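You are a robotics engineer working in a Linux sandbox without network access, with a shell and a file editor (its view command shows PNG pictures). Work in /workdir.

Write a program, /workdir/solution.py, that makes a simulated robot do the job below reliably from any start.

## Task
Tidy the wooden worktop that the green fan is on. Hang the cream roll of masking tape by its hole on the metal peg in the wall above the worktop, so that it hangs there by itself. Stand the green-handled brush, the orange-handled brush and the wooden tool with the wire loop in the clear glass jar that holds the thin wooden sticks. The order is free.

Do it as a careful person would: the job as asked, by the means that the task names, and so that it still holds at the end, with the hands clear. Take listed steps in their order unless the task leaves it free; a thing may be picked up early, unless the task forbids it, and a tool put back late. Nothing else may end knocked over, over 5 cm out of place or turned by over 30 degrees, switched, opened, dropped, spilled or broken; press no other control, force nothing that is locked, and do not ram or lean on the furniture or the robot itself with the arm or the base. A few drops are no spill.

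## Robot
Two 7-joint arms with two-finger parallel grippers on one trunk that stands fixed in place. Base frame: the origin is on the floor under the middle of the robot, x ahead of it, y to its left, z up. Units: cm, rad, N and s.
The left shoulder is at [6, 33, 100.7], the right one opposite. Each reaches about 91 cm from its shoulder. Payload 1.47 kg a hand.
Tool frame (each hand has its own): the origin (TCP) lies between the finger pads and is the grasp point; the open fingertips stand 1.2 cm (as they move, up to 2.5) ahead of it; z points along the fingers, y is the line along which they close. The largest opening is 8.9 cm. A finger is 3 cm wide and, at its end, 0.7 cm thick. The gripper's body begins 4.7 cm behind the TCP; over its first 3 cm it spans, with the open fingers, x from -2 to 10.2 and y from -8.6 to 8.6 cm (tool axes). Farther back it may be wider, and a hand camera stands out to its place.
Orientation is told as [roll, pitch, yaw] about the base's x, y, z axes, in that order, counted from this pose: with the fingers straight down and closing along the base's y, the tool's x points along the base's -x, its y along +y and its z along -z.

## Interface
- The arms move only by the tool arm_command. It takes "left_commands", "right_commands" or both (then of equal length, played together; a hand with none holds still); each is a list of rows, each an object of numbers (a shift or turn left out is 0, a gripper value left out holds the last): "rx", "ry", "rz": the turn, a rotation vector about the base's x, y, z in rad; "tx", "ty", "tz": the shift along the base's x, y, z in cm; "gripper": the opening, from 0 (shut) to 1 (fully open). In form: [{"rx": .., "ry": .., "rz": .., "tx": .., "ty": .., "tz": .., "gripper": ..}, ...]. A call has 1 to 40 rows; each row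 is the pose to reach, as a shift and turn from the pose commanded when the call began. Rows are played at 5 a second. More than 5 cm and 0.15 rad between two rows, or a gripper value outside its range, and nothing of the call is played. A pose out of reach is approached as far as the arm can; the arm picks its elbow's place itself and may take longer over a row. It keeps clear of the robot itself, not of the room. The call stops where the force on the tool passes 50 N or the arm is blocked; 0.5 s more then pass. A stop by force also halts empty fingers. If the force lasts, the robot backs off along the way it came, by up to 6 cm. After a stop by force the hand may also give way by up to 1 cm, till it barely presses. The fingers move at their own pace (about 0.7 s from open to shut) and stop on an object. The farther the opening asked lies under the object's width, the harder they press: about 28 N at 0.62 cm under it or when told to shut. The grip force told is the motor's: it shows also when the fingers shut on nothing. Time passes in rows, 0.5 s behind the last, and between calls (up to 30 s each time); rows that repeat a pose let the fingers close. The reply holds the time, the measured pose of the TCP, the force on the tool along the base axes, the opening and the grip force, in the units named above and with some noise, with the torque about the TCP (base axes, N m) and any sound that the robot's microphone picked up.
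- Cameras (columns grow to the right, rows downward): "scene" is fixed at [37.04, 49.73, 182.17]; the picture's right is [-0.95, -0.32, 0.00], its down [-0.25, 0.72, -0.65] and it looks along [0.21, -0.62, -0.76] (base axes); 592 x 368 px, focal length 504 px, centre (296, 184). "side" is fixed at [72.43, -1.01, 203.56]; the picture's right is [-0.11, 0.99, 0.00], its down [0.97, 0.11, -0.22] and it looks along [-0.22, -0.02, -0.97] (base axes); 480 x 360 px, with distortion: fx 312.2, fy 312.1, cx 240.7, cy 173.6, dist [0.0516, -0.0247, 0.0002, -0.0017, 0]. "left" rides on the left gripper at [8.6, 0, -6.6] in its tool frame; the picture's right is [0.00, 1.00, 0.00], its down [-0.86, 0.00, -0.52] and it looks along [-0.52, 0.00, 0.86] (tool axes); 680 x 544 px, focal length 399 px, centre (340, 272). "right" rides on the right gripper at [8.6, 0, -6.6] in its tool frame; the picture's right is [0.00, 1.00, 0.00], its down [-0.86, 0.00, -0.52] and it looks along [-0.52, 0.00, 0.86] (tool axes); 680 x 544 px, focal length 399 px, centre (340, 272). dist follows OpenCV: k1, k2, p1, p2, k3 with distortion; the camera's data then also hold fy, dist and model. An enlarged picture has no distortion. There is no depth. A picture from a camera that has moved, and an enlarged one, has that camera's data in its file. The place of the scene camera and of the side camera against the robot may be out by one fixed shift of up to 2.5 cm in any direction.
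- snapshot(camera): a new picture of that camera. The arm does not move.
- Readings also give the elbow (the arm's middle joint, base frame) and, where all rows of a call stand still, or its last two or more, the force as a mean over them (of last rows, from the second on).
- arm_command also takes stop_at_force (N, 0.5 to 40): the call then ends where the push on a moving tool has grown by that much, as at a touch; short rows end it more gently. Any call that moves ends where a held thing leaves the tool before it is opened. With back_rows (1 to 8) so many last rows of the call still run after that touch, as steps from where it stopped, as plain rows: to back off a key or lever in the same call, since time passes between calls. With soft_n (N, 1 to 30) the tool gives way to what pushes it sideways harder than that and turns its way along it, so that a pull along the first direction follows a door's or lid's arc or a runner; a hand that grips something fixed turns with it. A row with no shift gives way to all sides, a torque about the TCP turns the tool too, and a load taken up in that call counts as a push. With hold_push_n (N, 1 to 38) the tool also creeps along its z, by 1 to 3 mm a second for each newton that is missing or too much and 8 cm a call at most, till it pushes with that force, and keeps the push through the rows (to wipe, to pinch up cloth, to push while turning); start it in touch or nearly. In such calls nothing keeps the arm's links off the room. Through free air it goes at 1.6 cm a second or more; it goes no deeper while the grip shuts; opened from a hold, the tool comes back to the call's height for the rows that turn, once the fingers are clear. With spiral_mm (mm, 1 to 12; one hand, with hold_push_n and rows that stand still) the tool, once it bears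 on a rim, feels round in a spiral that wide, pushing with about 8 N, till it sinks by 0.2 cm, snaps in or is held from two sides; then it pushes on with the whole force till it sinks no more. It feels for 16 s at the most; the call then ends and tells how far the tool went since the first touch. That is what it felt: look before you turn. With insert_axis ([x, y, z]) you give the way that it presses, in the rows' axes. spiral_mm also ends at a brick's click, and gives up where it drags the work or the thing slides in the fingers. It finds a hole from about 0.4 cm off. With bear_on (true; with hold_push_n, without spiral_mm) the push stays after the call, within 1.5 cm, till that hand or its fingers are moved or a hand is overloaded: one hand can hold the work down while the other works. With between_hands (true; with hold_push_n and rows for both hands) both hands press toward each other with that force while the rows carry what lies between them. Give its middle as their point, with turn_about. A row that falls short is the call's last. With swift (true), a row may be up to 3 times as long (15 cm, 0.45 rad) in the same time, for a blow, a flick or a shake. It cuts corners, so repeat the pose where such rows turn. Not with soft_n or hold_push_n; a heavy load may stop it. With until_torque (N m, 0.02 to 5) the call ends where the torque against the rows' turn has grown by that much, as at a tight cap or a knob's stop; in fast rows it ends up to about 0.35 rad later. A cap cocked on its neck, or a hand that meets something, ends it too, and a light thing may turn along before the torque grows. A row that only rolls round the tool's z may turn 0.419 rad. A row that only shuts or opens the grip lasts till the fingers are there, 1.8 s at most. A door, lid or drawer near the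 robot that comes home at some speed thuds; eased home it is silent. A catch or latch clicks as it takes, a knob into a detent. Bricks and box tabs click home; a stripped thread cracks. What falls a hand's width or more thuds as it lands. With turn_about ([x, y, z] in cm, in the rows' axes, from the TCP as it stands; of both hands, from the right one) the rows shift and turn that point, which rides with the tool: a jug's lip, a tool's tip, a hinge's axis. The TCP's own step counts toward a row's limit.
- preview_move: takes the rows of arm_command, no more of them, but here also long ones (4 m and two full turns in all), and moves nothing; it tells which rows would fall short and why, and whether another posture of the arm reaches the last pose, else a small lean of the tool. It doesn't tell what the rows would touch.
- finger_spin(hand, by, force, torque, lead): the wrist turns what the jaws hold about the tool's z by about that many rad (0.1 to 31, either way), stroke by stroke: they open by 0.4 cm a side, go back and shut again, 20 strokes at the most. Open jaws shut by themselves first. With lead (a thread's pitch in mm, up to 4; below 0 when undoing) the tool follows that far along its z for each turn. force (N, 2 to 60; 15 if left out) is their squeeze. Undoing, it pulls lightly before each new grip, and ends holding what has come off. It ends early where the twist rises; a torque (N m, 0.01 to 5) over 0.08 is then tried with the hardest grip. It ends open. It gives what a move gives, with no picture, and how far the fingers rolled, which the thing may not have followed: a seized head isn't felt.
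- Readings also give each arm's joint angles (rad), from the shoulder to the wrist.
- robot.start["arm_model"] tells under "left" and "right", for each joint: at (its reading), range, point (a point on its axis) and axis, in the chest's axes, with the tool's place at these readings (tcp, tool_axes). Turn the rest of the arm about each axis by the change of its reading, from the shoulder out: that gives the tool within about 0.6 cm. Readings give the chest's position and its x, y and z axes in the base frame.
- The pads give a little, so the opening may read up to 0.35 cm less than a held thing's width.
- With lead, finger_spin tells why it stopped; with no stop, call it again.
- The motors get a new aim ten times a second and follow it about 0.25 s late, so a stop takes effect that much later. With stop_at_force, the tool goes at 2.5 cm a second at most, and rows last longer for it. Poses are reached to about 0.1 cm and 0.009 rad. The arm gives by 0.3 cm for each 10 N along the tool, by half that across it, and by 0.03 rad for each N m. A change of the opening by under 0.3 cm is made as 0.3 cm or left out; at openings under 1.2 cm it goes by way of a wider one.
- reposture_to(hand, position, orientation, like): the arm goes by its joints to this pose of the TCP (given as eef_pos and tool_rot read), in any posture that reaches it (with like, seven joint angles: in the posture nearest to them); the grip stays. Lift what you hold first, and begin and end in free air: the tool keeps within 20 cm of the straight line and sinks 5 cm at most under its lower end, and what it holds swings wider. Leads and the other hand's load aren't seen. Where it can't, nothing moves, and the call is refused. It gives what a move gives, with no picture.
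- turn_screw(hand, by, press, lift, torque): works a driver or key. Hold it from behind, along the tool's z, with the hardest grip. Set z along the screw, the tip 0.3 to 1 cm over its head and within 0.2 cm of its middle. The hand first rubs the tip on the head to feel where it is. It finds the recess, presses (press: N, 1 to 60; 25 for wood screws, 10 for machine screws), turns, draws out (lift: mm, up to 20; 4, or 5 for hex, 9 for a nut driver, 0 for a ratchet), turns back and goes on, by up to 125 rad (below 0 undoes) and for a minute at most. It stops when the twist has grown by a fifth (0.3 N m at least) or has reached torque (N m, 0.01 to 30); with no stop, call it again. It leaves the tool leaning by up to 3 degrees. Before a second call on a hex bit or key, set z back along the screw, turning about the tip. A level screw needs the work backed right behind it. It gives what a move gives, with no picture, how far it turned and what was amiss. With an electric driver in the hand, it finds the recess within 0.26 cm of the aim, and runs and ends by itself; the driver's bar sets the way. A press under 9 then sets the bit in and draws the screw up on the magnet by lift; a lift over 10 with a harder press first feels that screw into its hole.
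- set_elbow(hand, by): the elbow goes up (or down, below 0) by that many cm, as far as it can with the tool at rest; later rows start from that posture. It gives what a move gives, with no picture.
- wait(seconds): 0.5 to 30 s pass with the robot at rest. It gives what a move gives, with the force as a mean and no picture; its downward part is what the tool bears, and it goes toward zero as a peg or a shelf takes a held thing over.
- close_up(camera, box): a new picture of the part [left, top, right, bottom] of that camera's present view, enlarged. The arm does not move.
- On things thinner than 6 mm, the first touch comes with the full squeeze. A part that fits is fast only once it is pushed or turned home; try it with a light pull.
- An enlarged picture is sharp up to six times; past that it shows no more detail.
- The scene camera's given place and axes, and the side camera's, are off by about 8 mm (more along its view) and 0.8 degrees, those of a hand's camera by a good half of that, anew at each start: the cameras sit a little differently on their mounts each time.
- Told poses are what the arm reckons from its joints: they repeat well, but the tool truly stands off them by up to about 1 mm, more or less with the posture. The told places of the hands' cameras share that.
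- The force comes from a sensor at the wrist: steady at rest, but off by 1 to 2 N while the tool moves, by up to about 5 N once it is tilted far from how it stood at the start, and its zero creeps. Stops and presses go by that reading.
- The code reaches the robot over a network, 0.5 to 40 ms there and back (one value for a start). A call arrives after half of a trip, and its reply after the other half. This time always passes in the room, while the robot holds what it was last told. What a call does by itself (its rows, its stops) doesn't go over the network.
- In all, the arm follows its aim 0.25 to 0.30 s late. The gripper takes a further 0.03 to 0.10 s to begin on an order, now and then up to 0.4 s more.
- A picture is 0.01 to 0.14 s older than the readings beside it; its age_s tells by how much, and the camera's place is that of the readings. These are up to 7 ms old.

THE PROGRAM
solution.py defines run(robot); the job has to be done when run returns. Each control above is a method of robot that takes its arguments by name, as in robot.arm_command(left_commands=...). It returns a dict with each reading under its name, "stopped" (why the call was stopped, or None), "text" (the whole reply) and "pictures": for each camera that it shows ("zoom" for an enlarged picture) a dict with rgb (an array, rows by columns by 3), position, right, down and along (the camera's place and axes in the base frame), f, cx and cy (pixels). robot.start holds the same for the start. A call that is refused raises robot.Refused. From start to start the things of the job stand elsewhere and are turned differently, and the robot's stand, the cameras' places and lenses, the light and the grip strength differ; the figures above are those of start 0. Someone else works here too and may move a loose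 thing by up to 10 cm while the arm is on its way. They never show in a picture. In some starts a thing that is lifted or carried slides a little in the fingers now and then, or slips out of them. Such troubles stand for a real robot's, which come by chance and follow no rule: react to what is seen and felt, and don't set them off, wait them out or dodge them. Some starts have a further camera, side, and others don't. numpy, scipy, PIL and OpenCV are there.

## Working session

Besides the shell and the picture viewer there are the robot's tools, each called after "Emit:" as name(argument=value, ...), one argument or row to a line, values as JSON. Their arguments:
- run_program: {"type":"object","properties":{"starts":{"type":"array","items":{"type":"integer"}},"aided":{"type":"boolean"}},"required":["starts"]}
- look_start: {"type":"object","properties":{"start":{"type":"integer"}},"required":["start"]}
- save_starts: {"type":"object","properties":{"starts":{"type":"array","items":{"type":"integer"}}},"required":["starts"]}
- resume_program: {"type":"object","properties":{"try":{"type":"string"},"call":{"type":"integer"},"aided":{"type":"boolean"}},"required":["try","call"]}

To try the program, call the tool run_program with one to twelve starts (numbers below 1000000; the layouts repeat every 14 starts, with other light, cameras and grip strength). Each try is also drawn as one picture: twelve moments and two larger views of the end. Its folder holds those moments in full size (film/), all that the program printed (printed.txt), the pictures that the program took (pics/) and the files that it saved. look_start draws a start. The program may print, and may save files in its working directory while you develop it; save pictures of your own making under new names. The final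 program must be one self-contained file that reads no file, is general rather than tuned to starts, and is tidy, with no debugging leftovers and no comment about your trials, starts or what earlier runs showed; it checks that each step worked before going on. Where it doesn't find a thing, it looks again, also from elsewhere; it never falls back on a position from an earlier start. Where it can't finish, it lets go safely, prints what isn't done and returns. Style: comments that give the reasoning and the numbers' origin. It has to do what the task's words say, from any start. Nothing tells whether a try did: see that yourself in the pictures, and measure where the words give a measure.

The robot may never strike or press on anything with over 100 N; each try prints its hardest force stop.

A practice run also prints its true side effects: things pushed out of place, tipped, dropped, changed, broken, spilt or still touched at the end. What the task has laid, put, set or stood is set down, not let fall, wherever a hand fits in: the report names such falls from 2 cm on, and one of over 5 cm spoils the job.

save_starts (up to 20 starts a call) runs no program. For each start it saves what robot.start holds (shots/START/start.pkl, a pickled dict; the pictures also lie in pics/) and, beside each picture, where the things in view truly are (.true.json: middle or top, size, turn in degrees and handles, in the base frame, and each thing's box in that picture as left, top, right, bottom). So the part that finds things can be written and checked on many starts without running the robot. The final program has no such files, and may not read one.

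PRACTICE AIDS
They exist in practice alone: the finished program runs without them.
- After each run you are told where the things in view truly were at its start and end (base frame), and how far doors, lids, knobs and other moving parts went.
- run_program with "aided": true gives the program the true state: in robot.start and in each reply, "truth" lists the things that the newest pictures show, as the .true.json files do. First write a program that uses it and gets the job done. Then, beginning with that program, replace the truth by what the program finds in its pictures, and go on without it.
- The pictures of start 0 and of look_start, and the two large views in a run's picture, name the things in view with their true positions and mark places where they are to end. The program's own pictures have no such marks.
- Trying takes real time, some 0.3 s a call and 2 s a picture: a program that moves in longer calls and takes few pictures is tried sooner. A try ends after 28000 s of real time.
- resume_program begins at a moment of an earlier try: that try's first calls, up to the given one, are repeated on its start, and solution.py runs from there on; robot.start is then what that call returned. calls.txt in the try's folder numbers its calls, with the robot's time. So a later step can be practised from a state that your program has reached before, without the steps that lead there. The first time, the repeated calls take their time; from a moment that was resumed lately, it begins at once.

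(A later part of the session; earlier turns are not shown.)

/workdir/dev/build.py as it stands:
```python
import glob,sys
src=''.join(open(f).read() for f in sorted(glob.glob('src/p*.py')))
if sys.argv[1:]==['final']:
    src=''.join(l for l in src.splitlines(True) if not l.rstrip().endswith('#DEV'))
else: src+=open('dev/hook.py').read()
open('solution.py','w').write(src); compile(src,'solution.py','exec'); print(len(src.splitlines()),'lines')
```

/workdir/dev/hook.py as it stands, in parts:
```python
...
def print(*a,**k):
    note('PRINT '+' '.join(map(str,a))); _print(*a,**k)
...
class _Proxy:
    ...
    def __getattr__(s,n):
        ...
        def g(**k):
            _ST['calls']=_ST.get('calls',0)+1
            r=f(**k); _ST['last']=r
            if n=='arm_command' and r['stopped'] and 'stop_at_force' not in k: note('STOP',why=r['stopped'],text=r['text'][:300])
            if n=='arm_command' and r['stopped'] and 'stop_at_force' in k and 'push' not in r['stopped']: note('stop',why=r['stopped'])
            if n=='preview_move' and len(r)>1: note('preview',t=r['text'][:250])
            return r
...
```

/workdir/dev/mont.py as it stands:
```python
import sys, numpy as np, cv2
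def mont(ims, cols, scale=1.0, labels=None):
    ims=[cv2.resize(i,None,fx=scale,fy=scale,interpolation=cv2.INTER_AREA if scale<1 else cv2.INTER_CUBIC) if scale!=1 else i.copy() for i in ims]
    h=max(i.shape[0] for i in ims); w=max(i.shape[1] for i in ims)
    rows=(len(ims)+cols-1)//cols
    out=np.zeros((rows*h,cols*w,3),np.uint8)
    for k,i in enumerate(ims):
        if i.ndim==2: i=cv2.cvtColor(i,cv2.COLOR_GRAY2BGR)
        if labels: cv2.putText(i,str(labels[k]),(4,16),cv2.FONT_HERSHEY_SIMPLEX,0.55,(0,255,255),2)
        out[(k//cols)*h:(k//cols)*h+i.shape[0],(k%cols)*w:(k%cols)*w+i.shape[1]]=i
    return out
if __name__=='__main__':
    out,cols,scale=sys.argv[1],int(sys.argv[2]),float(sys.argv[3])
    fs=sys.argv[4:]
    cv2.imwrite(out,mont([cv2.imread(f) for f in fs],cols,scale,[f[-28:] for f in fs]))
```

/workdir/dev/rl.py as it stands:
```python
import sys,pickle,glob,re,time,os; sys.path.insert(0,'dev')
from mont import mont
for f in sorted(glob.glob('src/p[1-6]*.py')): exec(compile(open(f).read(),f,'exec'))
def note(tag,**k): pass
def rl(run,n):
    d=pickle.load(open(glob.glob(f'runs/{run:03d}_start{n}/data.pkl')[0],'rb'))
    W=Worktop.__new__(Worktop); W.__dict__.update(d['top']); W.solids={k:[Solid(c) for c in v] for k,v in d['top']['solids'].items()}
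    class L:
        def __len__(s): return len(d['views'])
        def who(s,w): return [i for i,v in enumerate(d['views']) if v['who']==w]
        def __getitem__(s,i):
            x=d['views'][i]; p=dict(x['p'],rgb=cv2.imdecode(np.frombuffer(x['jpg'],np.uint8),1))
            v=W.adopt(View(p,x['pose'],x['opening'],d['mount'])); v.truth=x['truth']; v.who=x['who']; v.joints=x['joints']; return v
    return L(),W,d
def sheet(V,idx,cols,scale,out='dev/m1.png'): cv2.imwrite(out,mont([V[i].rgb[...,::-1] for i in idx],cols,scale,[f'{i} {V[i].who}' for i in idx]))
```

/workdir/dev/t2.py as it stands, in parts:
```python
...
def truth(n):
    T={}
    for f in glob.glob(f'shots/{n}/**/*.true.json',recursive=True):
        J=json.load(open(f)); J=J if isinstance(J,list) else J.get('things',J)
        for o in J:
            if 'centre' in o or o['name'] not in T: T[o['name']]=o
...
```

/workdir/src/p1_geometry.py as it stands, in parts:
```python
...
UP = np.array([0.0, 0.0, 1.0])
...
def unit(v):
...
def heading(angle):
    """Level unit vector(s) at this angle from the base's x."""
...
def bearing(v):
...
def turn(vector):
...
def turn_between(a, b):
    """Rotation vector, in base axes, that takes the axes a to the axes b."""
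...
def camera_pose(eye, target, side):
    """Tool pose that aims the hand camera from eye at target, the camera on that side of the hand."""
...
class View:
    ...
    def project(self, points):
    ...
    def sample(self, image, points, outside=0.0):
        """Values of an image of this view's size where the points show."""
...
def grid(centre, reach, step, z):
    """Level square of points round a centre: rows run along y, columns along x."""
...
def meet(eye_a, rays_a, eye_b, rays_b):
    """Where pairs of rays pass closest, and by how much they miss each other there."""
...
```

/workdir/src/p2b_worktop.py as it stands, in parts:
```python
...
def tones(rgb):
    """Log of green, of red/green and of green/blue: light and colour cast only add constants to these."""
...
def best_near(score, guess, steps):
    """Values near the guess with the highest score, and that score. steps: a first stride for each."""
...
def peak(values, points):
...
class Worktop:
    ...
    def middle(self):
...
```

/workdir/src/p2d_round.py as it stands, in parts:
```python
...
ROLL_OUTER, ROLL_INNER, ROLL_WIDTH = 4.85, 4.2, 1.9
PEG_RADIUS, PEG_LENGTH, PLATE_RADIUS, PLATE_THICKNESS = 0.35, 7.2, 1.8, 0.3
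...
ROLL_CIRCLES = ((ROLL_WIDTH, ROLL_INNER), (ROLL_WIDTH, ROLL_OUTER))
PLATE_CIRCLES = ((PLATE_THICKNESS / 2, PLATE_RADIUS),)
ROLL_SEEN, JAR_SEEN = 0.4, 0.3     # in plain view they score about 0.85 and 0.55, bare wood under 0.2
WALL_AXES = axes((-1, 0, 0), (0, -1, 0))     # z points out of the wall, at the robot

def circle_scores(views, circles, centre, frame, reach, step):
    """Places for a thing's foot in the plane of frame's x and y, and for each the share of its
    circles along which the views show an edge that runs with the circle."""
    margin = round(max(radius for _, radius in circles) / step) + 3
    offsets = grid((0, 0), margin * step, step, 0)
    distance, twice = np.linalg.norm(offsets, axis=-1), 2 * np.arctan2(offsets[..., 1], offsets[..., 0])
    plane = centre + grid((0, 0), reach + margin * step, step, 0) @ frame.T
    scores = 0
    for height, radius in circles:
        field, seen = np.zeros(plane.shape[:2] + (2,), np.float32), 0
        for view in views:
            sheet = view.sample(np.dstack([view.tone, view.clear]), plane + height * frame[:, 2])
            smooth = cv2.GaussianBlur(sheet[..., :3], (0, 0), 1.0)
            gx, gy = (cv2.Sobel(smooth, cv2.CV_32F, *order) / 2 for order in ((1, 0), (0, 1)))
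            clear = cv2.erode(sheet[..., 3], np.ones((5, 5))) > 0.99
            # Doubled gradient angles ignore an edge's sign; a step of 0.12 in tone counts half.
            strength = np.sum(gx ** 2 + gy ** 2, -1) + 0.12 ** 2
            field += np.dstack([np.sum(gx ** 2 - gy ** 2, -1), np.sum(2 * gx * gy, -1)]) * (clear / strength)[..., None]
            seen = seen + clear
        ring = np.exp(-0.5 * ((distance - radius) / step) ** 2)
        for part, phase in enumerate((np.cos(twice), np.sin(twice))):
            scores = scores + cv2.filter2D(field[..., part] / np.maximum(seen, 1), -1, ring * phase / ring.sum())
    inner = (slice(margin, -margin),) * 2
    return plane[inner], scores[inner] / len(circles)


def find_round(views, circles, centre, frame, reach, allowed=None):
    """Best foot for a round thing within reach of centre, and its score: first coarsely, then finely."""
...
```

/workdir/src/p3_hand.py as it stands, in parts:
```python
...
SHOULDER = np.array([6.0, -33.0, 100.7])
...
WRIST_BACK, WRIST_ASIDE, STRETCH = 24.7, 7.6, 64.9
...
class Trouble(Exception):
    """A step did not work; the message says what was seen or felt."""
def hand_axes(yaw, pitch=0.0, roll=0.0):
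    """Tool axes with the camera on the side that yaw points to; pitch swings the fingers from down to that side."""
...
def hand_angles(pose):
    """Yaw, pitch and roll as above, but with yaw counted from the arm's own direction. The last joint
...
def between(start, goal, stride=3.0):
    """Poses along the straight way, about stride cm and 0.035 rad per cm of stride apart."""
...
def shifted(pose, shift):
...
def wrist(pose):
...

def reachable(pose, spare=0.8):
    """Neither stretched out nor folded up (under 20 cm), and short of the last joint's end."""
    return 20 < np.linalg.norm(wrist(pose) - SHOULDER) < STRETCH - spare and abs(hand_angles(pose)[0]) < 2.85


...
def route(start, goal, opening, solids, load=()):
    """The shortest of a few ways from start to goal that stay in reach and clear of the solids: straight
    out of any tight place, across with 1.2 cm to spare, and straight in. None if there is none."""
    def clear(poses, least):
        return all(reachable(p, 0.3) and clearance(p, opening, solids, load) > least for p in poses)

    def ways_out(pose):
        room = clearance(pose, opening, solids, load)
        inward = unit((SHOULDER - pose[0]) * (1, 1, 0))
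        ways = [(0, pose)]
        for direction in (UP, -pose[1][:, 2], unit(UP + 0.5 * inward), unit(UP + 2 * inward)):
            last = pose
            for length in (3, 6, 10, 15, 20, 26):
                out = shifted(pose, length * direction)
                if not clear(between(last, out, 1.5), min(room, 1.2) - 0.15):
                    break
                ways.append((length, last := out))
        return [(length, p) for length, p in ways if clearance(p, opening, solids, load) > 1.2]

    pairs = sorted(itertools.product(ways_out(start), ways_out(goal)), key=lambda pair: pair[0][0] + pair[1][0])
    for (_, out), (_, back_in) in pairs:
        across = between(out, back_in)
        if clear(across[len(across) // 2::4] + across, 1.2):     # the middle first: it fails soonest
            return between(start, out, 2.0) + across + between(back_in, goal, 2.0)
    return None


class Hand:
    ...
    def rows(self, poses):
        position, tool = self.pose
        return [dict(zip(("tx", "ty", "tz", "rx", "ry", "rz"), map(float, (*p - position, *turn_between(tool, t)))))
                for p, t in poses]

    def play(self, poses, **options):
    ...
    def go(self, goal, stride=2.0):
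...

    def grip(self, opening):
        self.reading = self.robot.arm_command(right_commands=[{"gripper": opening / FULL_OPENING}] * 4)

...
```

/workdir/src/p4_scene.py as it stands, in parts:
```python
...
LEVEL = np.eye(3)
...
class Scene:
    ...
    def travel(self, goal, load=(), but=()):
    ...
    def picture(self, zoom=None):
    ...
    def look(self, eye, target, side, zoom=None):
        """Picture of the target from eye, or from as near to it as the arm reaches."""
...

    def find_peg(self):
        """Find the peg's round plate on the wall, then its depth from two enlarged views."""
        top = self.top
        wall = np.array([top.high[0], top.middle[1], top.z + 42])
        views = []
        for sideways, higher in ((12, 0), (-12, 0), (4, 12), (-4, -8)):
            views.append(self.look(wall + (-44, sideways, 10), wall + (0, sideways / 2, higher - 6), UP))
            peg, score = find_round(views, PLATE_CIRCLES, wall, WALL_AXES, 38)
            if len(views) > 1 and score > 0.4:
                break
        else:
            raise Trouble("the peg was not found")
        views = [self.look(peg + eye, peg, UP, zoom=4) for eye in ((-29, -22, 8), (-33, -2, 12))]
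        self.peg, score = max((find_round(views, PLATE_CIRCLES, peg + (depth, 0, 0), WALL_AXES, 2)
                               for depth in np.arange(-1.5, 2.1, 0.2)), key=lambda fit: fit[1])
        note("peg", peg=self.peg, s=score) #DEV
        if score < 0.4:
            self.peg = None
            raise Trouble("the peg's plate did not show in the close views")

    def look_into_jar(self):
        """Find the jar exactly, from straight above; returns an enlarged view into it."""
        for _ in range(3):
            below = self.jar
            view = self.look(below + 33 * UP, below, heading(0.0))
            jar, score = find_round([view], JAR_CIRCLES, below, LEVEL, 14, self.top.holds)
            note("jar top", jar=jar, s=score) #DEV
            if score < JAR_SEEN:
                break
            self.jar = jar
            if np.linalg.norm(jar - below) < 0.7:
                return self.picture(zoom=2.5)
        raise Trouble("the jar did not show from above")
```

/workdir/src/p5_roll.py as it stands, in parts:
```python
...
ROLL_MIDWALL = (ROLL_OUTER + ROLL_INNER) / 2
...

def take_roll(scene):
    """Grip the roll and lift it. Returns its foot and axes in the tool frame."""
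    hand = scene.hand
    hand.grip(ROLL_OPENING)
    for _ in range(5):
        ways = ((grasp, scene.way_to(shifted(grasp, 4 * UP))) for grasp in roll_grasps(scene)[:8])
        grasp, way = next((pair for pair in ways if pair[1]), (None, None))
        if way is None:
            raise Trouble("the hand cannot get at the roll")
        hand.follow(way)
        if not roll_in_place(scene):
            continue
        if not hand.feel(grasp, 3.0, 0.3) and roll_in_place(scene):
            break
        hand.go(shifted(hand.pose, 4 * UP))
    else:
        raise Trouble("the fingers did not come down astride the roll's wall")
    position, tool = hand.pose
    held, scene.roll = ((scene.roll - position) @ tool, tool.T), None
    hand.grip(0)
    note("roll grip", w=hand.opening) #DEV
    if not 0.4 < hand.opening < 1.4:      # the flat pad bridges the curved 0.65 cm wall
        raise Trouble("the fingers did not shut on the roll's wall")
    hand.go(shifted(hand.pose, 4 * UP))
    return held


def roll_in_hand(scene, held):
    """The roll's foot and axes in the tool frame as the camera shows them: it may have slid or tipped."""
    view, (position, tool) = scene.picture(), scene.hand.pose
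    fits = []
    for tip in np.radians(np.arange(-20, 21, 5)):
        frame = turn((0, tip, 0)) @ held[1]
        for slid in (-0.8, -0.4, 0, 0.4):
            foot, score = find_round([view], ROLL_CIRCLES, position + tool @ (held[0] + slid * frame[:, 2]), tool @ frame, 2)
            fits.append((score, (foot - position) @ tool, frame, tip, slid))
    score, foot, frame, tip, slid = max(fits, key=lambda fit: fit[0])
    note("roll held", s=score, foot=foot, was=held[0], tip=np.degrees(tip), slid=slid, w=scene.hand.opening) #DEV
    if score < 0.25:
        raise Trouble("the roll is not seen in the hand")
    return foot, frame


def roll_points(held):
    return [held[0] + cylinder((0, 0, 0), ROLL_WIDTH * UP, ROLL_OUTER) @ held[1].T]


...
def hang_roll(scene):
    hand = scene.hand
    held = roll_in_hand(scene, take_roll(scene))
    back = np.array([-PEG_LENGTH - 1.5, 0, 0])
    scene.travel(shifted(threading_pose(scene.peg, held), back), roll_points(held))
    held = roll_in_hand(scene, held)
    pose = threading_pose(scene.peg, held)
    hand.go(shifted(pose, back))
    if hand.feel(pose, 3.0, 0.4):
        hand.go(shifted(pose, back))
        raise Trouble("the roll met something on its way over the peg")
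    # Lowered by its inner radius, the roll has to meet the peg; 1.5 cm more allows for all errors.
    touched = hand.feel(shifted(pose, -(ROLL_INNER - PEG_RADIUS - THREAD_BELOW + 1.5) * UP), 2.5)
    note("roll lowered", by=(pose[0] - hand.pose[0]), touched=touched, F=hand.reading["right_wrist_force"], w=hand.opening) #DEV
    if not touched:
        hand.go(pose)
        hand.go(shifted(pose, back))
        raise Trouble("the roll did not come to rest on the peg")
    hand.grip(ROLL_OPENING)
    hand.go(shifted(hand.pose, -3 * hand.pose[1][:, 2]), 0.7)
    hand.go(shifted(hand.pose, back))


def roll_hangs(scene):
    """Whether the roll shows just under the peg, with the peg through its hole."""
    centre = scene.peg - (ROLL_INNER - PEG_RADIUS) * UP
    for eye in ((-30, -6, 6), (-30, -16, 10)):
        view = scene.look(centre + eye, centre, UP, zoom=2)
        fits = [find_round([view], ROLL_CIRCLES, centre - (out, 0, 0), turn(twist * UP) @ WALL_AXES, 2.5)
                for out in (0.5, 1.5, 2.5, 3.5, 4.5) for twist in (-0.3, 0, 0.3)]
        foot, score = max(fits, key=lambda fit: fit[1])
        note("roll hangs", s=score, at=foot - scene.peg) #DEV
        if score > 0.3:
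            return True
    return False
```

View /workdir/dev/m1.png

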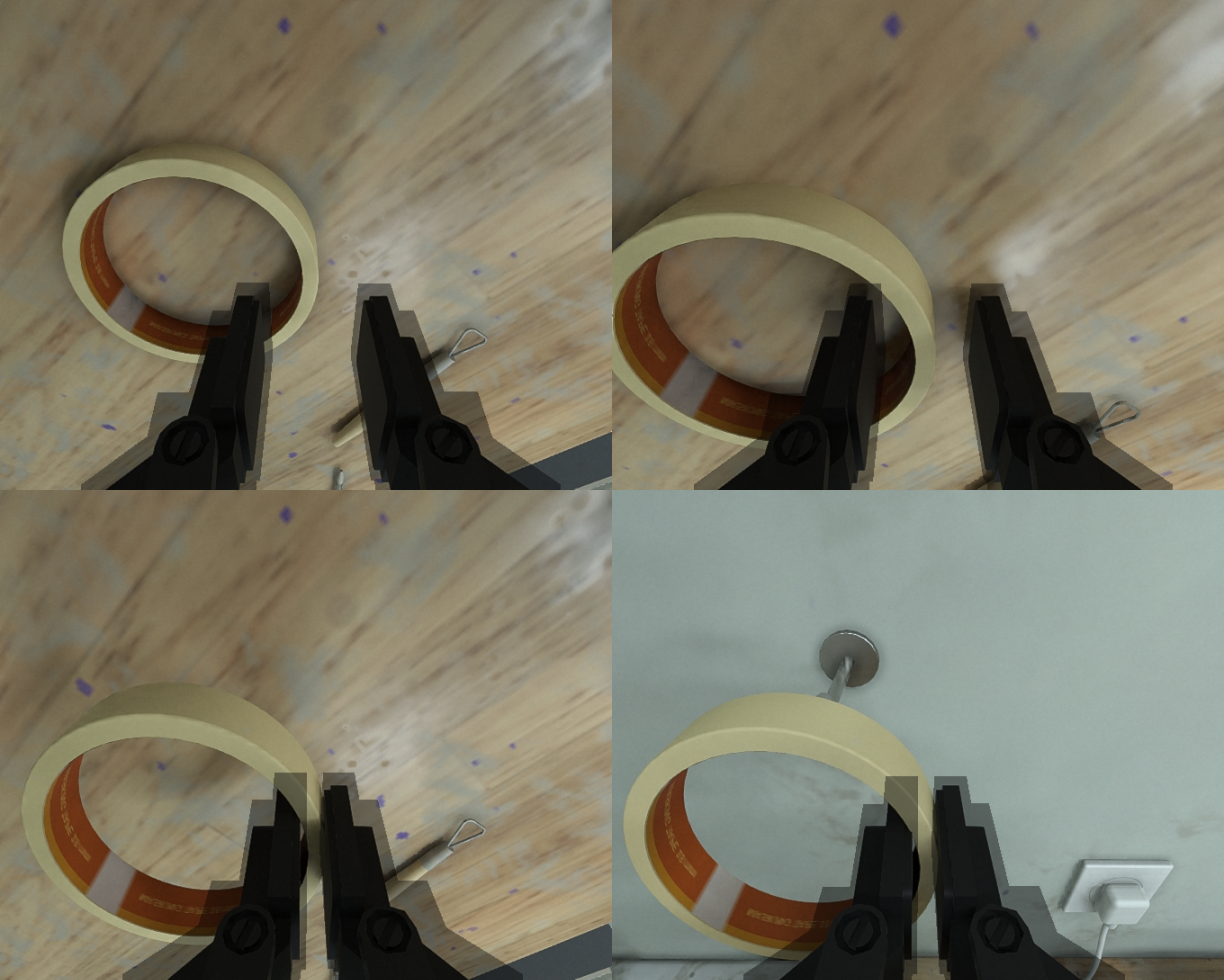

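```bash
cd /workdir && python - <<'E'
exec(open('dev/rl.py').read())
V,W,d=rl(8,22)
for i,x in enumerate(d['views']): print(i,x['who'],x['pose'][0].round(0),np.degrees(hand_angles(x['pose'])).round(0),np.round(x['joints'],2))
E
cat runs/008_start22/calls.txt | sed -n 18,36p | tr '\n' ';'
```

```text
0 find_worktop [ 26. -19. 135.] [145.  -0.   0.] [ 0.95 -0.3  -0.19  1.11 -0.08  2.32 -2.43]
1 find_worktop [ 30.  -9. 134.] [135.  -0.   0.] [ 0.94  0.08 -0.18  0.71  0.02  2.36 -2.37]
2 survey_views [ 39.  -2. 126.] [92.  3. -7.] [ 0.91  0.01 -0.2   1.18  0.06  1.83 -1.63]
3 survey_views [ 45. -22. 127.] [74. 29. -2.] [ 0.59 -0.2  -0.5   1.44  0.4   1.77 -1.39]
4 survey_views [ 51.   7. 119.] [-41.  41. -11.] [ 0.5   0.18  0.54  1.44 -0.82  1.34  1.06]
5 survey_views [ 56. -27. 125.] [-7. 26.  0.] [ 0.14 -0.18  0.    1.56 -0.07  1.29  0.15]
6 survey_views [ 37. -39. 121.] [28. 46. 14.] [ 0.14 -1.05 -0.41  2.38  0.18  1.12 -0.41]
7 find_peg [ 49.  -8. 132.] [-38. 101.   0.] [-0.85 -1.27  1.05  2.33  0.48 -0.06  0.52]
8 find_peg [ 49. -30. 132.] [  4. 101.  -0.] [-0.01 -0.66 -0.07  2.66 -0.34 -0.65  0.27]
9 find_peg [ 63. -12. 129.] [ 17. 109.  -0.] [ 0.19  0.17 -0.05  2.03 -0.56 -1.08  0.47]
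10 find_peg [ 60.   3. 132.] [-31. 101.   0.] [ 0.82  0.41  0.18  1.43  1.1  -1.04 -1.13]
11 roll_in_place [ 51. -25.  94.] [-55.  -0.  -0.] [-0.1   0.51  0.42  1.48  2.93 -1.2  -2.01]
12 roll_in_place [ 51. -25.  90.] [-55.  -0.  -0.] [-0.19  0.57  0.56  1.55  2.82 -1.12 -1.93]
13 roll_in_hand [ 51. -25.  94.] [-55.  -0.  -0.] [-0.21  0.54  0.58  1.48  2.84 -1.22 -1.95]
14 roll_in_hand [ 70.   1. 127.] [-27.  85.  -0.] [ 0.71  0.85  0.34  0.49  1.61 -0.92 -1.96]
18 23.0 s preview_move;19 26.4 s arm_command;20 26.4 s snapshot;21 39.2 s preview_move;22 44.6 s arm_command;23 45.5 s arm_command;24 45.5 s snapshot;25 46.1 s preview_move;26 49.9 s arm_command;27 49.9 s snapshot;28 50.5 s preview_move;29 53.4 s arm_command;30 53.4 s close_up;31 54.0 s preview_move;32 57.5 s arm_command;33 57.5 s close_up;34 59.6 s arm_command;35 60.7 s preview_move;36 66.0 s arm_command;
```

```bash
cd /workdir && python - <<'E'
s=open('src/p4_scene.py').read()
a=s.index('    def find_peg'); b=s.index('    def look_into_jar')
s=s[:a]+'''    def look_at_wall(self, target, offset, zoom=None):
        """With the camera under the hand it looks ahead while the fingers still point well down. That keeps
        the wrist bent: straightened, it tends to flip over, which costs reach."""
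        return self.look(target + offset, target, -UP, zoom)

    def find_peg(self):
        """Find the peg's round plate on the wall, then its depth from two enlarged views."""
        top = self.top
        wall = np.array([top.high[0], top.middle[1], top.z + 40])
        views = []
        for aside, higher in ((15, 0), (-15, 0), (10, 15), (10, -12)):
            views.append(self.look_at_wall(wall + (0, aside, higher), (-42, 17 - aside, 2 - higher)))
            peg, score = find_round(views, PLATE_CIRCLES, wall, WALL_AXES, 38)
            if len(views) > 1 and score > PLATE_SEEN:
                break
        else:
            raise Trouble("the peg was not found")
        views = [self.look_at_wall(peg, offset, zoom=4) for offset in ((-32, -4, -6), (-32, -4, 9))]
        peg, score = max((find_round(views, PLATE_CIRCLES, peg + (depth, 0, 0), WALL_AXES, 2)
                          for depth in np.arange(-1.5, 2.1, 0.2)), key=lambda fit: fit[1])
        note("peg", peg=peg, s=score) #DEV
        if score < PLATE_SEEN:
            raise Trouble("the peg's plate did not show in the close views")
        self.peg = peg

    def rest(self):
        """Go to free air over the worktop, and there undo any flip of the wrist or swing of the elbow."""
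        position = self.top.middle + (-10, 0, 40)
        facing = bearing(position - SHOULDER)
        self.travel((position, hand_axes(facing, 0.4)))
        self.hand.reposture([facing, -0.3, 0, 1.5, 0, 1.5, 0])

'''+s[b:]
open('src/p4_scene.py','w').write(s)
s=open('src/p2d_round.py').read()
s=s.replace("ROLL_SEEN, JAR_SEEN = 0.4, 0.3     # in plain view they score about 0.85 and 0.55, bare wood under 0.2","# In plain view these score about 0.85, 0.55 and 0.65; other things in the room stay under 0.25.\nROLL_SEEN, JAR_SEEN, PLATE_SEEN = 0.35, 0.3, 0.4")
open('src/p2d_round.py','w').write(s)
s=open('src/p3_hand.py').read()
s=s.replace('''    def grip(self''','''    def reposture(self, joints):
        """Take the posture nearest to these joint angles, with the hand where it is."""
        try:
            self.reading = self.robot.reposture_to(hand="right", position=self.reading["right_eef_pos"],
                                                   orientation=self.reading["right_tool_rot"], like=list(map(float, joints)))
        except self.robot.Refused:
            note("reposture refused") #DEV
            pass    # the present posture serves too, with less reach

    def grip(self''')
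open('src/p3_hand.py','w').write(s)
s=open('src/p5_roll.py').read()
a=s.index('def roll_in_hand'); b=s.index('def roll_points')
s=s[:a]+'''def roll_in_hand(scene, held):
    """The roll's foot and axes in the tool frame as the camera shows them. Between the pads it can only
    slide along the fingers or tip about the line on which they close."""
    view, (position, tool) = scene.picture(), scene.hand.pose
    fits = []
    for tip, slid in itertools.product(np.radians(np.arange(-30, 31, 3)), np.arange(-1.5, 0.7, 0.15)):
        frame = turn((0, tip, 0)) @ held[1]
        foot = held[0] + (ROLL_WIDTH / 2) * held[1][:, 2] + (slid - ROLL_WIDTH / 2) * frame[:, 2]
        places, scores = circle_scores([view], ROLL_CIRCLES, position + tool @ foot, tool @ frame, 0.4, 0.1)
        fits.append((scores.max(), (peak(scores, places) - position) @ tool, frame, tip, slid))
    score, foot, frame, tip, slid = max(fits, key=lambda fit: fit[0])
    note("roll held", s=score, mid=foot + frame[:, 2] * 0.95, tip=np.degrees(tip), slid=slid, w=scene.hand.opening, j=scene.hand.reading["right_joint angles"]) #DEV
    if score < 0.25:
        raise Trouble("the roll is not seen in the hand")
    return foot, frame


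'''+s[b:]
a=s.index('def roll_hangs')
s=s[:a]+'''def roll_hangs(scene):
    """Whether the roll shows just under the peg, with the peg through its hole."""
    centre = scene.peg - (ROLL_INNER - PEG_RADIUS) * UP
    for offset in ((-32, -4, 2), (-30, 0, 10)):
        view = scene.look_at_wall(centre, offset, zoom=2)
        fits = [find_round([view], ROLL_CIRCLES, centre - (out, 0, 0), turn(twist * UP) @ WALL_AXES, 2.5)
                for out in (0.5, 1.5, 2.5, 3.5, 4.5) for twist in (-0.3, 0, 0.3)]
        foot, score = max(fits, key=lambda fit: fit[1])
        note("roll hangs", s=score, at=foot - scene.peg) #DEV
        if score > ROLL_SEEN:
            return True
    return False
'''
s=s.replace("    hand.go(shifted(hand.pose, back))\n\n\ndef roll_hangs","    hand.go(shifted(hand.pose, back))\n    scene.rest()\n\n\ndef roll_hangs")
s=s.replace('w=hand.opening) #DEV\n    if not touched','w=hand.opening, j=hand.reading["right_joint angles"]) #DEV\n    if not touched')
open('src/p5_roll.py','w').write(s)
s=open('dev/hook.py').read()
s=s.replace("if n=='preview_move' and len(r)>1:","if n=='reposture_to': note('reposture',was=_ST['hand'].reading['right_joint angles'],now=r['right_joint angles'])\n            if n=='preview_move' and 'every row' not in r['text']:")
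open('dev/hook.py','w').write(s)
E
python - <<'E'
exec(open('/workdir/dev/rl.py').read())
V,W,d=rl(8,22)
v=V[12]; c=np.array([53.8,-22,87.05+1.9])
# radial profile of the roll's top face
t=np.linspace(0,2*np.pi,13)[:-1]; r=np.arange(3.7,5.3,0.02)
for vv in (V[11],):
  p,s=find_round([vv],ROLL_CIRCLES,c-[0,0,1.9],LEVEL,2); print(p,s)
  for a in t:
    P=p+[0,0,1.9]+r[:,None]*heading(a); g=np.linalg.norm(np.gradient(vv.sample(vv.tone,P),axis=0),axis=1)
    print(round(np.degrees(a)),r[:40][g[:40].argmax()].round(2),r[40:][g[40:].argmax()].round(2),end=' | ')
class S: pass
for i in (13,14):
    s=S(); s.hand=S(); s.hand.pose=V[i].tool_pose; s.hand.opening=0.84; s.hand.reading={'right_joint angles':0}; s.picture=lambda:V[i]
    def note(tag,**k): print(tag,k)
    t0=time.time(); roll_in_hand(s,(np.array([0,-4.45,2.8]),np.diag([1.,-1,-1]))); print(time.time()-t0)
E
```

```text
[ 53.85 -21.9   87.05] 0.6789643372526265
0 4.24 4.88 | 30 4.26 4.86 | 60 4.26 4.88 | 90 4.28 4.92 | 120 3.96 4.92 | 150 4.04 5.24 | 180 4.28 4.88 | 210 4.26 4.86 | 240 4.24 4.96 | 270 4.24 4.86 | 300 4.24 4.86 | 330 4.24 5.12 | roll held {'s': np.float64(0.3716807599964812), 'mid': array([-0.4 , -4.05,  2.3 ]), 'tip': np.float64(0.0), 'slid': np.float64(-0.4500000000000006), 'w': 0.84, 'j': 0}
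3.9163787364959717
roll held {'s': np.float64(0.3331328120353612), 'mid': array([-0.25800303, -4.15      ,  2.10186194]), 'tip': np.float64(-12.000000000000002), 'slid': np.float64(-0.3000000000000007), 'w': 0.84, 'j': 0}
3.6706702709198
```

```bash
cd /workdir && sed -i 's/^ROLL_OUTER, ROLL_INNER, ROLL_WIDTH = .*/ROLL_OUTER, ROLL_INNER, ROLL_WIDTH = 4.87, 4.25, 1.9/' src/p2d_round.py && python - <<'E'
s=open('src/p2d_round.py').read()
s+='''

class RollMatch:
    """Scores any pose of the roll in one close view: the share of its four rims that show as edges."""

    def __init__(self, view):
        self.view, self.field = view, edge_field(view.tone, 2.5, 0.03) * view.clear[..., None]
        angles = np.linspace(0, 2 * np.pi, 72, endpoint=False)
        self.rims = np.array([radius * heading(angles) + height * UP
                              for radius in (ROLL_INNER, ROLL_OUTER) for height in (0, ROLL_WIDTH)])

    def __call__(self, foot, frame):
        points = foot + self.rims @ frame.T
        pixels = self.view.project(points)
        run = np.roll(pixels, 1, 1) - np.roll(pixels, -1, 1)
        twice = 2 * np.arctan2(run[..., 1], run[..., 0])
        field = self.view.sample(self.field, points)
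        return -float(np.mean(field[..., 0] * np.cos(twice) + field[..., 1] * np.sin(twice)))
'''
s=s.replace('''def circle_scores(''','''def edge_field(tone, blur, half):
    """Strength (0 to 1; a half at that slope per pixel) and direction of the edges in a picture of tones.
    The direction is given by the doubled angle of the slope, which ignores an edge's sign."""
    smooth = cv2.GaussianBlur(tone, (0, 0), blur)
    gx, gy = (cv2.Sobel(smooth, cv2.CV_32F, *order) / 8 for order in ((1, 0), (0, 1)))
    strength = np.sum(gx ** 2 + gy ** 2, -1, keepdims=True) + half ** 2
    return np.dstack([np.sum(gx ** 2 - gy ** 2, -1), np.sum(2 * gx * gy, -1)]) / strength


def circle_scores(''')
a=s.index("            smooth = cv2.GaussianBlur(sheet"); b=s.index("            seen = seen + clear")
s=s[:a]+'''            clear = cv2.erode(sheet[..., 3], np.ones((5, 5))) > 0.99
            field += edge_field(sheet[..., :3], 1.0, 0.03) * clear[..., None]
'''+s[b:]
s=s.replace("edge_field(view.tone, 2.5, 0.03)","edge_field(view.tone, 2.5, 0.015)")
open('src/p2d_round.py','w').write(s)
s=open('src/p5_roll.py').read()
a=s.index('def roll_in_hand'); b=s.index('def roll_points')
s=s[:a]+'''def roll_in_hand(scene):
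    """The held roll's foot and axes in the tool frame, as the camera shows them. Between the pads it can
    slide along the fingers and tip about the line on which they close, and has little play otherwise."""
    match, (position, tool) = RollMatch(scene.picture()), scene.hand.pose

    def placed(x, y, z, tip):       # of its middle
        frame = turn((0, tip, 0)) @ np.diag([1.0, -1.0, -1.0])
        return np.array([x, y, z]) - frame[:, 2] * ROLL_WIDTH / 2, frame

    def score(values):
        foot, frame = placed(*values)
        return match(position + tool @ foot, tool @ frame)

    tried = itertools.product(np.arange(-0.6, 0.7, 0.2), (-4.55, -4.4), np.arange(1.0, 3.6, 0.2), np.arange(-0.6, 0.61, 0.06))
    values, best = max((best_near(score, start, (0.1, 0.1, 0.1, 0.03)) for start in sorted(tried, key=score)[-4:]),
                       key=lambda fit: fit[1])
    note("roll held", s=best, mid=values[:3], tip=np.degrees(values[3]), w=scene.hand.opening, j=scene.hand.reading["right_joint angles"]) #DEV
    if best < 0.15:
        raise Trouble("the roll is not seen in the hand")
    return placed(*values)


'''+s[b:]
s=s.replace('''    position, tool = hand.pose
    held, scene.roll = ((scene.roll - position) @ tool, tool.T), None
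''','''    scene.roll = None
''').replace("    hand.go(shifted(hand.pose, 4 * UP))\n    return held\n","    hand.go(shifted(hand.pose, 4 * UP))\n").replace('"""Grip the roll and lift it. Returns its foot and axes in the tool frame."""','"""Grip the roll and lift it a little."""')
s=s.replace("    held = roll_in_hand(scene, take_roll(scene))\n","    take_roll(scene)\n    held = roll_in_hand(scene)\n").replace("roll_in_hand(scene, held)","roll_in_hand(scene)")
a=s.index('        fits = [find_round([view], ROLL_CIRCLES, centre'); 
s=s[:a]+'''        match = RollMatch(view)

        def score(values):
            return match(centre + values[:3], turn(values[3] * UP) @ WALL_AXES)

        tried = itertools.product(np.arange(-5, 0.1, 0.5), np.arange(-0.8, 0.9, 0.2), np.arange(-0.6, 0.7, 0.2), (-0.3, 0, 0.3))
        values, best = best_near(score, max(np.array(list(tried)), key=score), (0.3, 0.1, 0.1, 0.1))
        note("roll hangs", s=best, at=values) #DEV
        if best > 0.3:
            return True
    return False
'''
open('src/p5_roll.py','w').write(s)
E
python - <<'E'
exec(open('/workdir/dev/rl.py').read())
V,W,d=rl(8,22)
class S: pass
for i in (13,14):
    s=S(); s.hand=S(); s.hand.pose=V[i].tool_pose; s.hand.opening=0.84; s.hand.reading={'right_joint angles':0}; s.picture=lambda:V[i]
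    def note(tag,**k): print(tag,k)
    t0=time.time(); roll_in_hand(s); print(time.time()-t0)
E
python dev/build.py
```

```text
roll held {'s': np.float64(0.36554965719383575), 'mid': array([-0.81767128, -4.41006369,  2.62009812]), 'tip': np.float64(-1.9760749890004685), 'w': 0.84, 'j': 0}
0.3597705364227295
roll held {'s': np.float64(0.36063105038695603), 'mid': array([-0.86797386, -4.43635181,  2.16180933]), 'tip': np.float64(-3.805170903672186), 'w': 0.84, 'j': 0}
0.33629751205444336
1312 lines
```

Emit:
run_program(
  starts=[22],
  aided=true,
)

```text
start 22: the program ran to its end; ended at 114 s after 60 calls; force stops 0; side effects: none; picture: runs/009_start22/film.png
truly, at the start (base frame, cm): masking tape roll middle [53.8, -22.0, 87.9], turned -90.0 degrees; wall peg top [81.5, 5.0, 127.5], turned -90.0 degrees; worn green brush middle [51.8, 5.7, 87.3], turned -168.0 degrees; stick jar top [49.8, -41.0, 87.5], turned -90.0 degrees; worn orange brush middle [31.1, -8.8, 87.3], turned 134.0 degrees; wire loop tool middle [40.5, -22.5, 87.4], turned -82.0 degrees
truly, at the end (base frame, cm): masking tape roll middle [81.2, 5.0, 123.5], turned 109.0 degrees; wall peg top [81.5, 5.0, 127.5], turned -90.0 degrees; worn green brush middle [51.8, 5.7, 87.3], turned -168.0 degrees; stick jar top [49.8, -41.0, 87.5], turned -90.0 degrees; worn orange brush middle [31.1, -8.8, 87.3], turned 134.0 degrees; wire loop tool middle [40.5, -22.5, 87.4], turned -82.0 degrees; fan rotor middle [67.8, -5.0, 100.5], turned to -0.0 degrees (shut 0.0, open 360.0); wooden dowel middle [48.7, -40.8, 94.4], turned -159.0 degrees; wooden dowel middle [48.9, -41.3, 94.3], turned -162.0 degrees; wooden dowel middle [49.3, -42.7, 95.0], turned -156.0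 degrees; wooden dowel middle [50.2, -42.1, 94.4], turned -39.0 degrees; stick jar middle [49.8, -41.0, 92.3], turned -90.0 degrees; small drying fan middle [68.0, -5.0, 98.0], turned -90.0 degrees; small rings drawer middle [70.5, -29.7, 93.6], slid to 0.0 (shut 0.0, open 8.5); dial middle [37.0, -43.0, 91.8], turned to 0.0 degrees (shut 0.0, open 355.0); small drying fan plug middle [83.8, -19.0, 103.0], turned -90.0 degrees
truly, parts that move: fan rotor turns from 0 (shut) to 360 (open) degrees: -0 at the start, -0 to -0 on the way, -0 at the end; fan switch slides from 0 (shut) to 14 (open) mm: 0 at the start, 0 to 0 on the way, 0 at the end; dial turns from 0 (shut) to 355 (open) degrees: 0 at the start, 0 to 0 on the way, 0 at the end; small rings drawer slides from 0 (shut) to 85 (open) mm: 0 at the start, 0 to 0 on the way, 0 at the end; tap spout turns from 0 (shut) to 60 (open) degrees: 0 at the start, 0 to 0 on the way, 0 at the end; small beads drawer slides from 0 (shut) to 85 (open) mm: 0 at the start, 0 to 0 on the way, 0 at the end; small bells drawer slides from 0 (shut) to 85 (open) mm: 0 at the start, 0 to 0 on the way, 0 at the end; small hooks drawer slides from 0 (shut) to 85 (open) mm: 0 at the start, 0 to 0 on the way, 0 at the end
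TROUBLE no clear way for the arm
```

```bash
cd /workdir && cat runs/009_start22/log.txt | cut -c1-220
```

```text
   26 c20 v6 survey: roll=[53.79,-21.9,87.05] jar=[49.79,-40.9,87.05] js=0.35 wire=[39.57,-16.79,87.5] gree=[44.17,4.17,87.34] oran=[25.56,-2.86,87.34]
   55 c33 v10 peg: peg=[85.94,5.2,126.9] s=0.65
   57 c35 v10 preview: t=right hand would fall short: row 12, 13, 14, 15 (row 12: joint 7 at its end (1 is at the shoulder); short by 1.3 cm and 2.199 rad; another posture of the arm reaches the last pose)
   57 c36 v10 preview: t=right hand would fall short: row 13, 14, 15, 16, 17 (row 13: joint 7 at its end (1 is at the shoulder); short by 1.2 cm and 2.077 rad; another posture of the arm reaches the last pose)
   57 c37 v10 preview: t=right hand would fall short: row 14, 15, 16, 17, 18, 19 (row 14: joint 7 at its end (1 is at the shoulder); short by 1.2 cm and 2.164 rad; another posture of the arm reaches the last pose)
   57 c38 v10 preview: t=right hand would fall short: row 14, 15, 16, 17, 18, 19, 20 (row 14: joint 7 at its end (1 is at the shoulder); short by 1.1 cm and 2.025 rad; another posture of the arm reaches the last pose)
   57 c39 v10 preview: t=right hand would fall short: row 16, 17, 18, 19, 20, 21, 22, 23 (row 16: joint 7 at its end (1 is at the shoulder); short by 0.9 cm and 1.798 rad; another posture of the arm reaches the last pose
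   70 c42 v11 roll look: roll=[53.84,-22.0,87.05] s=0.66
   74 c44 v12 roll look: roll=[53.84,-22.05,87.05] s=0.45
   76 c45 v12 roll grip: w=0.84
   78 c47 v13    truth in hand roll: at=[-0.1,-4.41,1.91] yaw=-90.00 tilt=0
   78 c47 v13 roll held: s=0.36 mid=[-0.72,-4.23,2.65] tip=-0.35 w=0.84 j=[0.69,0.27,-0.5,1.82,0.14,1.08,-1.7]
   87 c51 v14    truth in hand roll: at=[-0.1,-4.37,1.83] yaw=91.00 tilt=90
   87 c51 v14 roll held: s=0.37 mid=[-0.85,-4.42,2.8] tip=-3.93 w=0.84 j=[1.48,0.76,-1.48,1.5,-0.83,0.03,1.59]
   94 c54 v14 stop: why=stopped in row 24 (right hand): the force on the tool changed by as much as was asked; the commanded pose now lies on the row's line, as far along as the tool got
   99 c54 v14 roll lowered: by=[-0.01,-0.01,3.33] touched=True F=[-1.2,-2.9,0.4] w=0.84 j=[1.05,0.8,-1.07,1.16,-0.65,0.12,1.34]
  109 c60 v14 reposture: was=[2.59,0.47,-2.58,1.64,0.37,1.51,-0.28] now=[0.33,-0.36,0.0,1.66,0.0,1.44,-0.01]
  114 c60 v14 PRINT TROUBLE no clear way for the arm: 
  114 c60 v14 end: real=136.69
```

```bash
cd /workdir && python - <<'E'
exec(open('/workdir/dev/rl.py').read())
V,W,d=rl(9,22)
ims=[]
for i in (13,):
    v=V[i]; m=RollMatch(v); im=v.rgb[...,::-1].copy()
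    foot=np.array(v.truth['roll']['centre'])-[0,0,0.95]
    for r in m.rims: 
        for p in v.project(foot+r): cv2.circle(im,tuple(p.round().astype(int)),1,(0,0,255),-1)
    ims.append(im[150:,:420]); ims.append(cv2.cvtColor((np.linalg.norm(m.field,axis=-1)*255).astype(np.uint8),cv2.COLOR_GRAY2BGR)[150:,:420]); print(m(foot,LEVEL))
for i in (9,10):
    v=V[i]; P=np.array([84.75,5,127.05])+grid((0,0),4,0.02,0)@WALL_AXES.T; ims.append(v.sample(v.rgb,P)[::-1,:,::-1].astype(np.uint8).copy()); cv2.circle(ims[-1],(200,200),90,(0,0,255),1)
cv2.imwrite('dev/m1.png',mont(ims,4,1))
peg=d['peg']; centre=peg-3.9*UP; eye=centre+(-32,-4,2); inward = unit((SHOULDER - eye) * (1, 1, 0))
for back in range(0,30,4):
    p=camera_pose(eye+back*inward,centre,-UP); print(back,np.degrees(hand_angles(p)).round(),np.linalg.norm(wrist(p)-SHOULDER).round(1),reachable(p,2))
E
```

```text
0.2006462564603072
0 [156. -55.   0.] 57.9 True
4 [159. -56.   0.] 54.5 True
8 [161. -56.   0.] 51.4 True
12 [163. -56.   0.] 48.4 True
16 [165. -56.   0.] 45.6 False
20 [166. -57.   0.] 43.1 False
24 [167. -57.   0.] 40.8 False
28 [169. -57.   0.] 38.9 False
```

View /workdir/dev/m1.png

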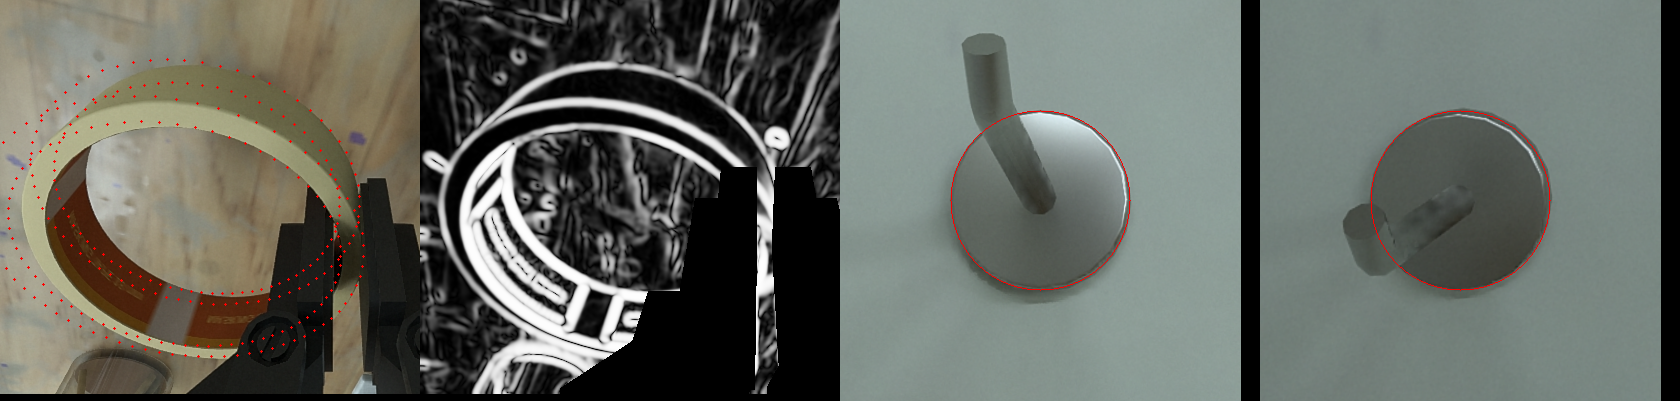

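```bash
cd /workdir && python - <<'E'
s=open('src/p5_roll.py').read()
a=s.index('def roll_in_hand'); b=s.index('def roll_points')
s=s[:a]+'''def roll_in_hand(scene):
    """The held roll's foot and axes in the tool frame, as the camera shows them. Between the pads it can
    slide along the fingers and tip about the line on which they close; the grip also squashes it a little."""
    match, (position, tool) = RollMatch(scene.picture()), scene.hand.pose

    def placed(x, z, tip, squash=1.0):       # x and z of its middle
        frame = np.diag([1, squash, 1]) @ turn((0, tip, 0)) @ np.diag([1.0, -1.0, -1.0])
        return np.array([x, -ROLL_MIDWALL * squash, z]) - frame[:, 2] * ROLL_WIDTH / 2, frame

    def score(values):
        foot, frame = placed(*values)
        return match(position + tool @ foot, tool @ frame)

    tried = itertools.product(np.arange(-0.8, 0.9, 0.2), np.arange(1.0, 3.6, 0.2), np.arange(-0.6, 0.61, 0.06), (0.88, 0.92, 0.96, 1))
    values, best = max((best_near(score, start, (0.1, 0.1, 0.03, 0.02)) for start in sorted(tried, key=score)[-4:]),
                       key=lambda fit: fit[1])
    note("roll held", s=best, xz=values[:2], tip=np.degrees(values[2]), k=values[3], w=scene.hand.opening, j=scene.hand.reading["right_joint angles"]) #DEV
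    if best < 0.25:
        raise Trouble("the roll is not seen in the hand")
    return placed(*values[:3])


'''+s[b:]
open('src/p5_roll.py','w').write(s)
s=open('src/p4_scene.py').read()
a=s.index('        views = [self.look_at_wall(peg, offset'); b=s.index('    def rest(')
s=s[:a]+'''        views = [self.look_at_wall(peg, offset, zoom=4) for offset in ((-30, -3, -7), (-30, -3, 11))]
        fits = [find_round([view], PLATE_CIRCLES, peg, WALL_AXES, 2) for view in views]
        lines = [(view.eye, unit(foot - (PLATE_THICKNESS / 2, 0, 0) - view.eye)) for view, (foot, _) in zip(views, fits)]
        middle, miss = meet(*lines[0], *lines[1])
        note("peg", peg=middle, miss=miss, s=[f[1] for f in fits]) #DEV
        if min(score for _, score in fits) < PLATE_SEEN or miss > 0.5:
            raise Trouble("the close views of the peg's plate did not agree")
        self.peg = middle + (PLATE_THICKNESS / 2, 0, 0)

'''+s[b:]
open('src/p4_scene.py','w').write(s)
s=open('src/p3_hand.py').read()
s=s.replace('''        across = between(out, back_in)
''','''        across = drawn_in(between(out, back_in), max(STRETCH - 1.5, stretch(out), stretch(back_in)))
''')
s=s.replace('''def reachable(pose''','''def stretch(pose):
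    return np.linalg.norm(wrist(pose) - SHOULDER)


def drawn_in(poses, most):
    """The poses, each drawn toward the shoulder as far as it would stretch the arm by more than most."""
    return [shifted(pose, max(stretch(pose) - most, 0) * unit(SHOULDER - wrist(pose))) for pose in poses]


def reachable(pose''').replace("20 < np.linalg.norm(wrist(pose) - SHOULDER) <","20 < stretch(pose) <")
s=s.replace('''        position, tool = self.pose
        return [dict(zip(("tx", "ty", "tz", "rx", "ry", "rz"), map(float, (*p - position, *turn_between(tool, t)))))
                for p, t in poses]
''','''        (position, tool), turned, rows = self.pose, np.zeros(3), []
        for place, frame in poses:
            short = turn_between(tool, frame)
            # Past half a turn, the same turn is told the long way round, so that the rows run on smoothly.
            long = short * (1 - 2 * np.pi / max(np.linalg.norm(short), 1e-9))
            turned = long if short @ turned < -1 else short
            rows.append(dict(zip(("tx", "ty", "tz", "rx", "ry", "rz"), map(float, (*place - position, *turned)))))
        return rows
''')
open('src/p3_hand.py','w').write(s)
s=open('dev/hook.py').read()
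s=s.replace("'push' not in r['stopped']","'as much as was asked' not in r['stopped']")
open('dev/hook.py','w').write(s)
E
python - <<'E'
exec(open('/workdir/dev/rl.py').read())
class S: pass
for run in (8,9):
  V,W,d=rl(run,22)
  for i in (13,14):
    s=S(); s.hand=S(); s.hand.pose=V[i].tool_pose; s.hand.opening=0.84; s.hand.reading={'right_joint angles':0}; s.picture=lambda:V[i]
    def note(tag,**k): print(tag,{a:np.round(b,2).tolist() for a,b in k.items()})
    t0=time.time(); roll_in_hand(s)
E
python dev/build.py
```

```text
roll held {'s': 0.4, 'xz': [-0.36, 2.03], 'tip': -1.31, 'k': 0.91, 'w': 0.84, 'j': 0}
roll held {'s': 0.4, 'xz': [-0.3, 1.53], 'tip': -1.06, 'k': 0.9, 'w': 0.84, 'j': 0}
roll held {'s': 0.4, 'xz': [-0.33, 2.03], 'tip': -1.03, 'k': 0.89, 'w': 0.84, 'j': 0}
roll held {'s': 0.43, 'xz': [-0.34, 2.21], 'tip': -1.05, 'k': 0.91, 'w': 0.84, 'j': 0}
1327 lines
```

Emit:
run_program(
  starts=[22],
  aided=true,
)

```text
start 22: the program ran to its end; ended at 364 s after 187 calls; force stops 0; side effects: none; picture: runs/010_start22/film.png
truly, at the start (base frame, cm): masking tape roll middle [53.8, -22.0, 87.9], turned -90.0 degrees; wall peg top [81.5, 5.0, 127.5], turned -90.0 degrees; worn green brush middle [51.8, 5.7, 87.3], turned -168.0 degrees; stick jar top [49.8, -41.0, 87.5], turned -90.0 degrees; worn orange brush middle [31.1, -8.8, 87.3], turned 134.0 degrees; wire loop tool middle [40.5, -22.5, 87.4], turned -82.0 degrees
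truly, at the end (base frame, cm): masking tape roll middle [81.7, 5.0, 123.5], turned -84.0 degrees; wall peg top [81.5, 5.0, 127.5], turned -90.0 degrees; worn green brush middle [52.5, -41.7, 94.9], turned 93.0 degrees; stick jar top [52.2, -40.9, 87.5], turned -99.0 degrees; worn orange brush middle [50.2, -40.9, 95.4], turned 25.0 degrees; wire loop tool middle [53.2, -40.9, 93.0], turned -88.0 degrees; wooden dowel middle [51.6, -42.6, 95.0], turned -164.0 degrees; wooden dowel middle [51.9, -41.7, 94.5], turned -157.0 degrees; wooden dowel middle [52.2, -42.2, 94.4], turned -47.0 degrees; wooden dowel middle [51.5, -41.7, 94.4], turned -147.0 degrees; stick jar middle [52.2, -40.9, 92.3], turned -99.0 degrees; small beads drawer middle [70.5, -36.5, 93.6], slid to 0.0 (shut 0.0, open 8.5); small bells drawer middle [70.5, -43.3, 93.6], slid to 0.0 (shut 0.0, open 8.5); small rings drawer middle [70.5, -29.7, 93.6], slid to 0.0 (shut 0.0, open 8.5); findings chest middle [71.0, -36.5, 91.9], turned -90.0 degrees; small bases drawer middle [70.5, -36.5, 88.8], slid to 0.0 (shut 0.0, open 8.5)
truly, parts that move: fan rotor turns from 0 (shut) to 360 (open) degrees: -0 at the start, -0 to -0 on the way, -0 at the end; fan switch slides from 0 (shut) to 14 (open) mm: 0 at the start, 0 to 0 on the way, 0 at the end; dial turns from 0 (shut) to 355 (open) degrees: 0 at the start, 0 to 0 on the way, 0 at the end; small rings drawer slides from 0 (shut) to 85 (open) mm: 0 at the start, 0 to 0 on the way, 0 at the end; tap spout turns from 0 (shut) to 60 (open) degrees: 0 at the start, 0 to 0 on the way, 0 at the end; small beads drawer slides from 0 (shut) to 85 (open) mm: 0 at the start, 0 to 0 on the way, 0 at the end; small bells drawer slides from 0 (shut) to 85 (open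) mm: 0 at the start, 0 to 0 on the way, 0 at the end; small hooks drawer slides from 0 (shut) to 85 (open) mm: 0 at the start, 0 to 0 on the way, 0 at the end
TROUBLE the arm fell short of its pose
```

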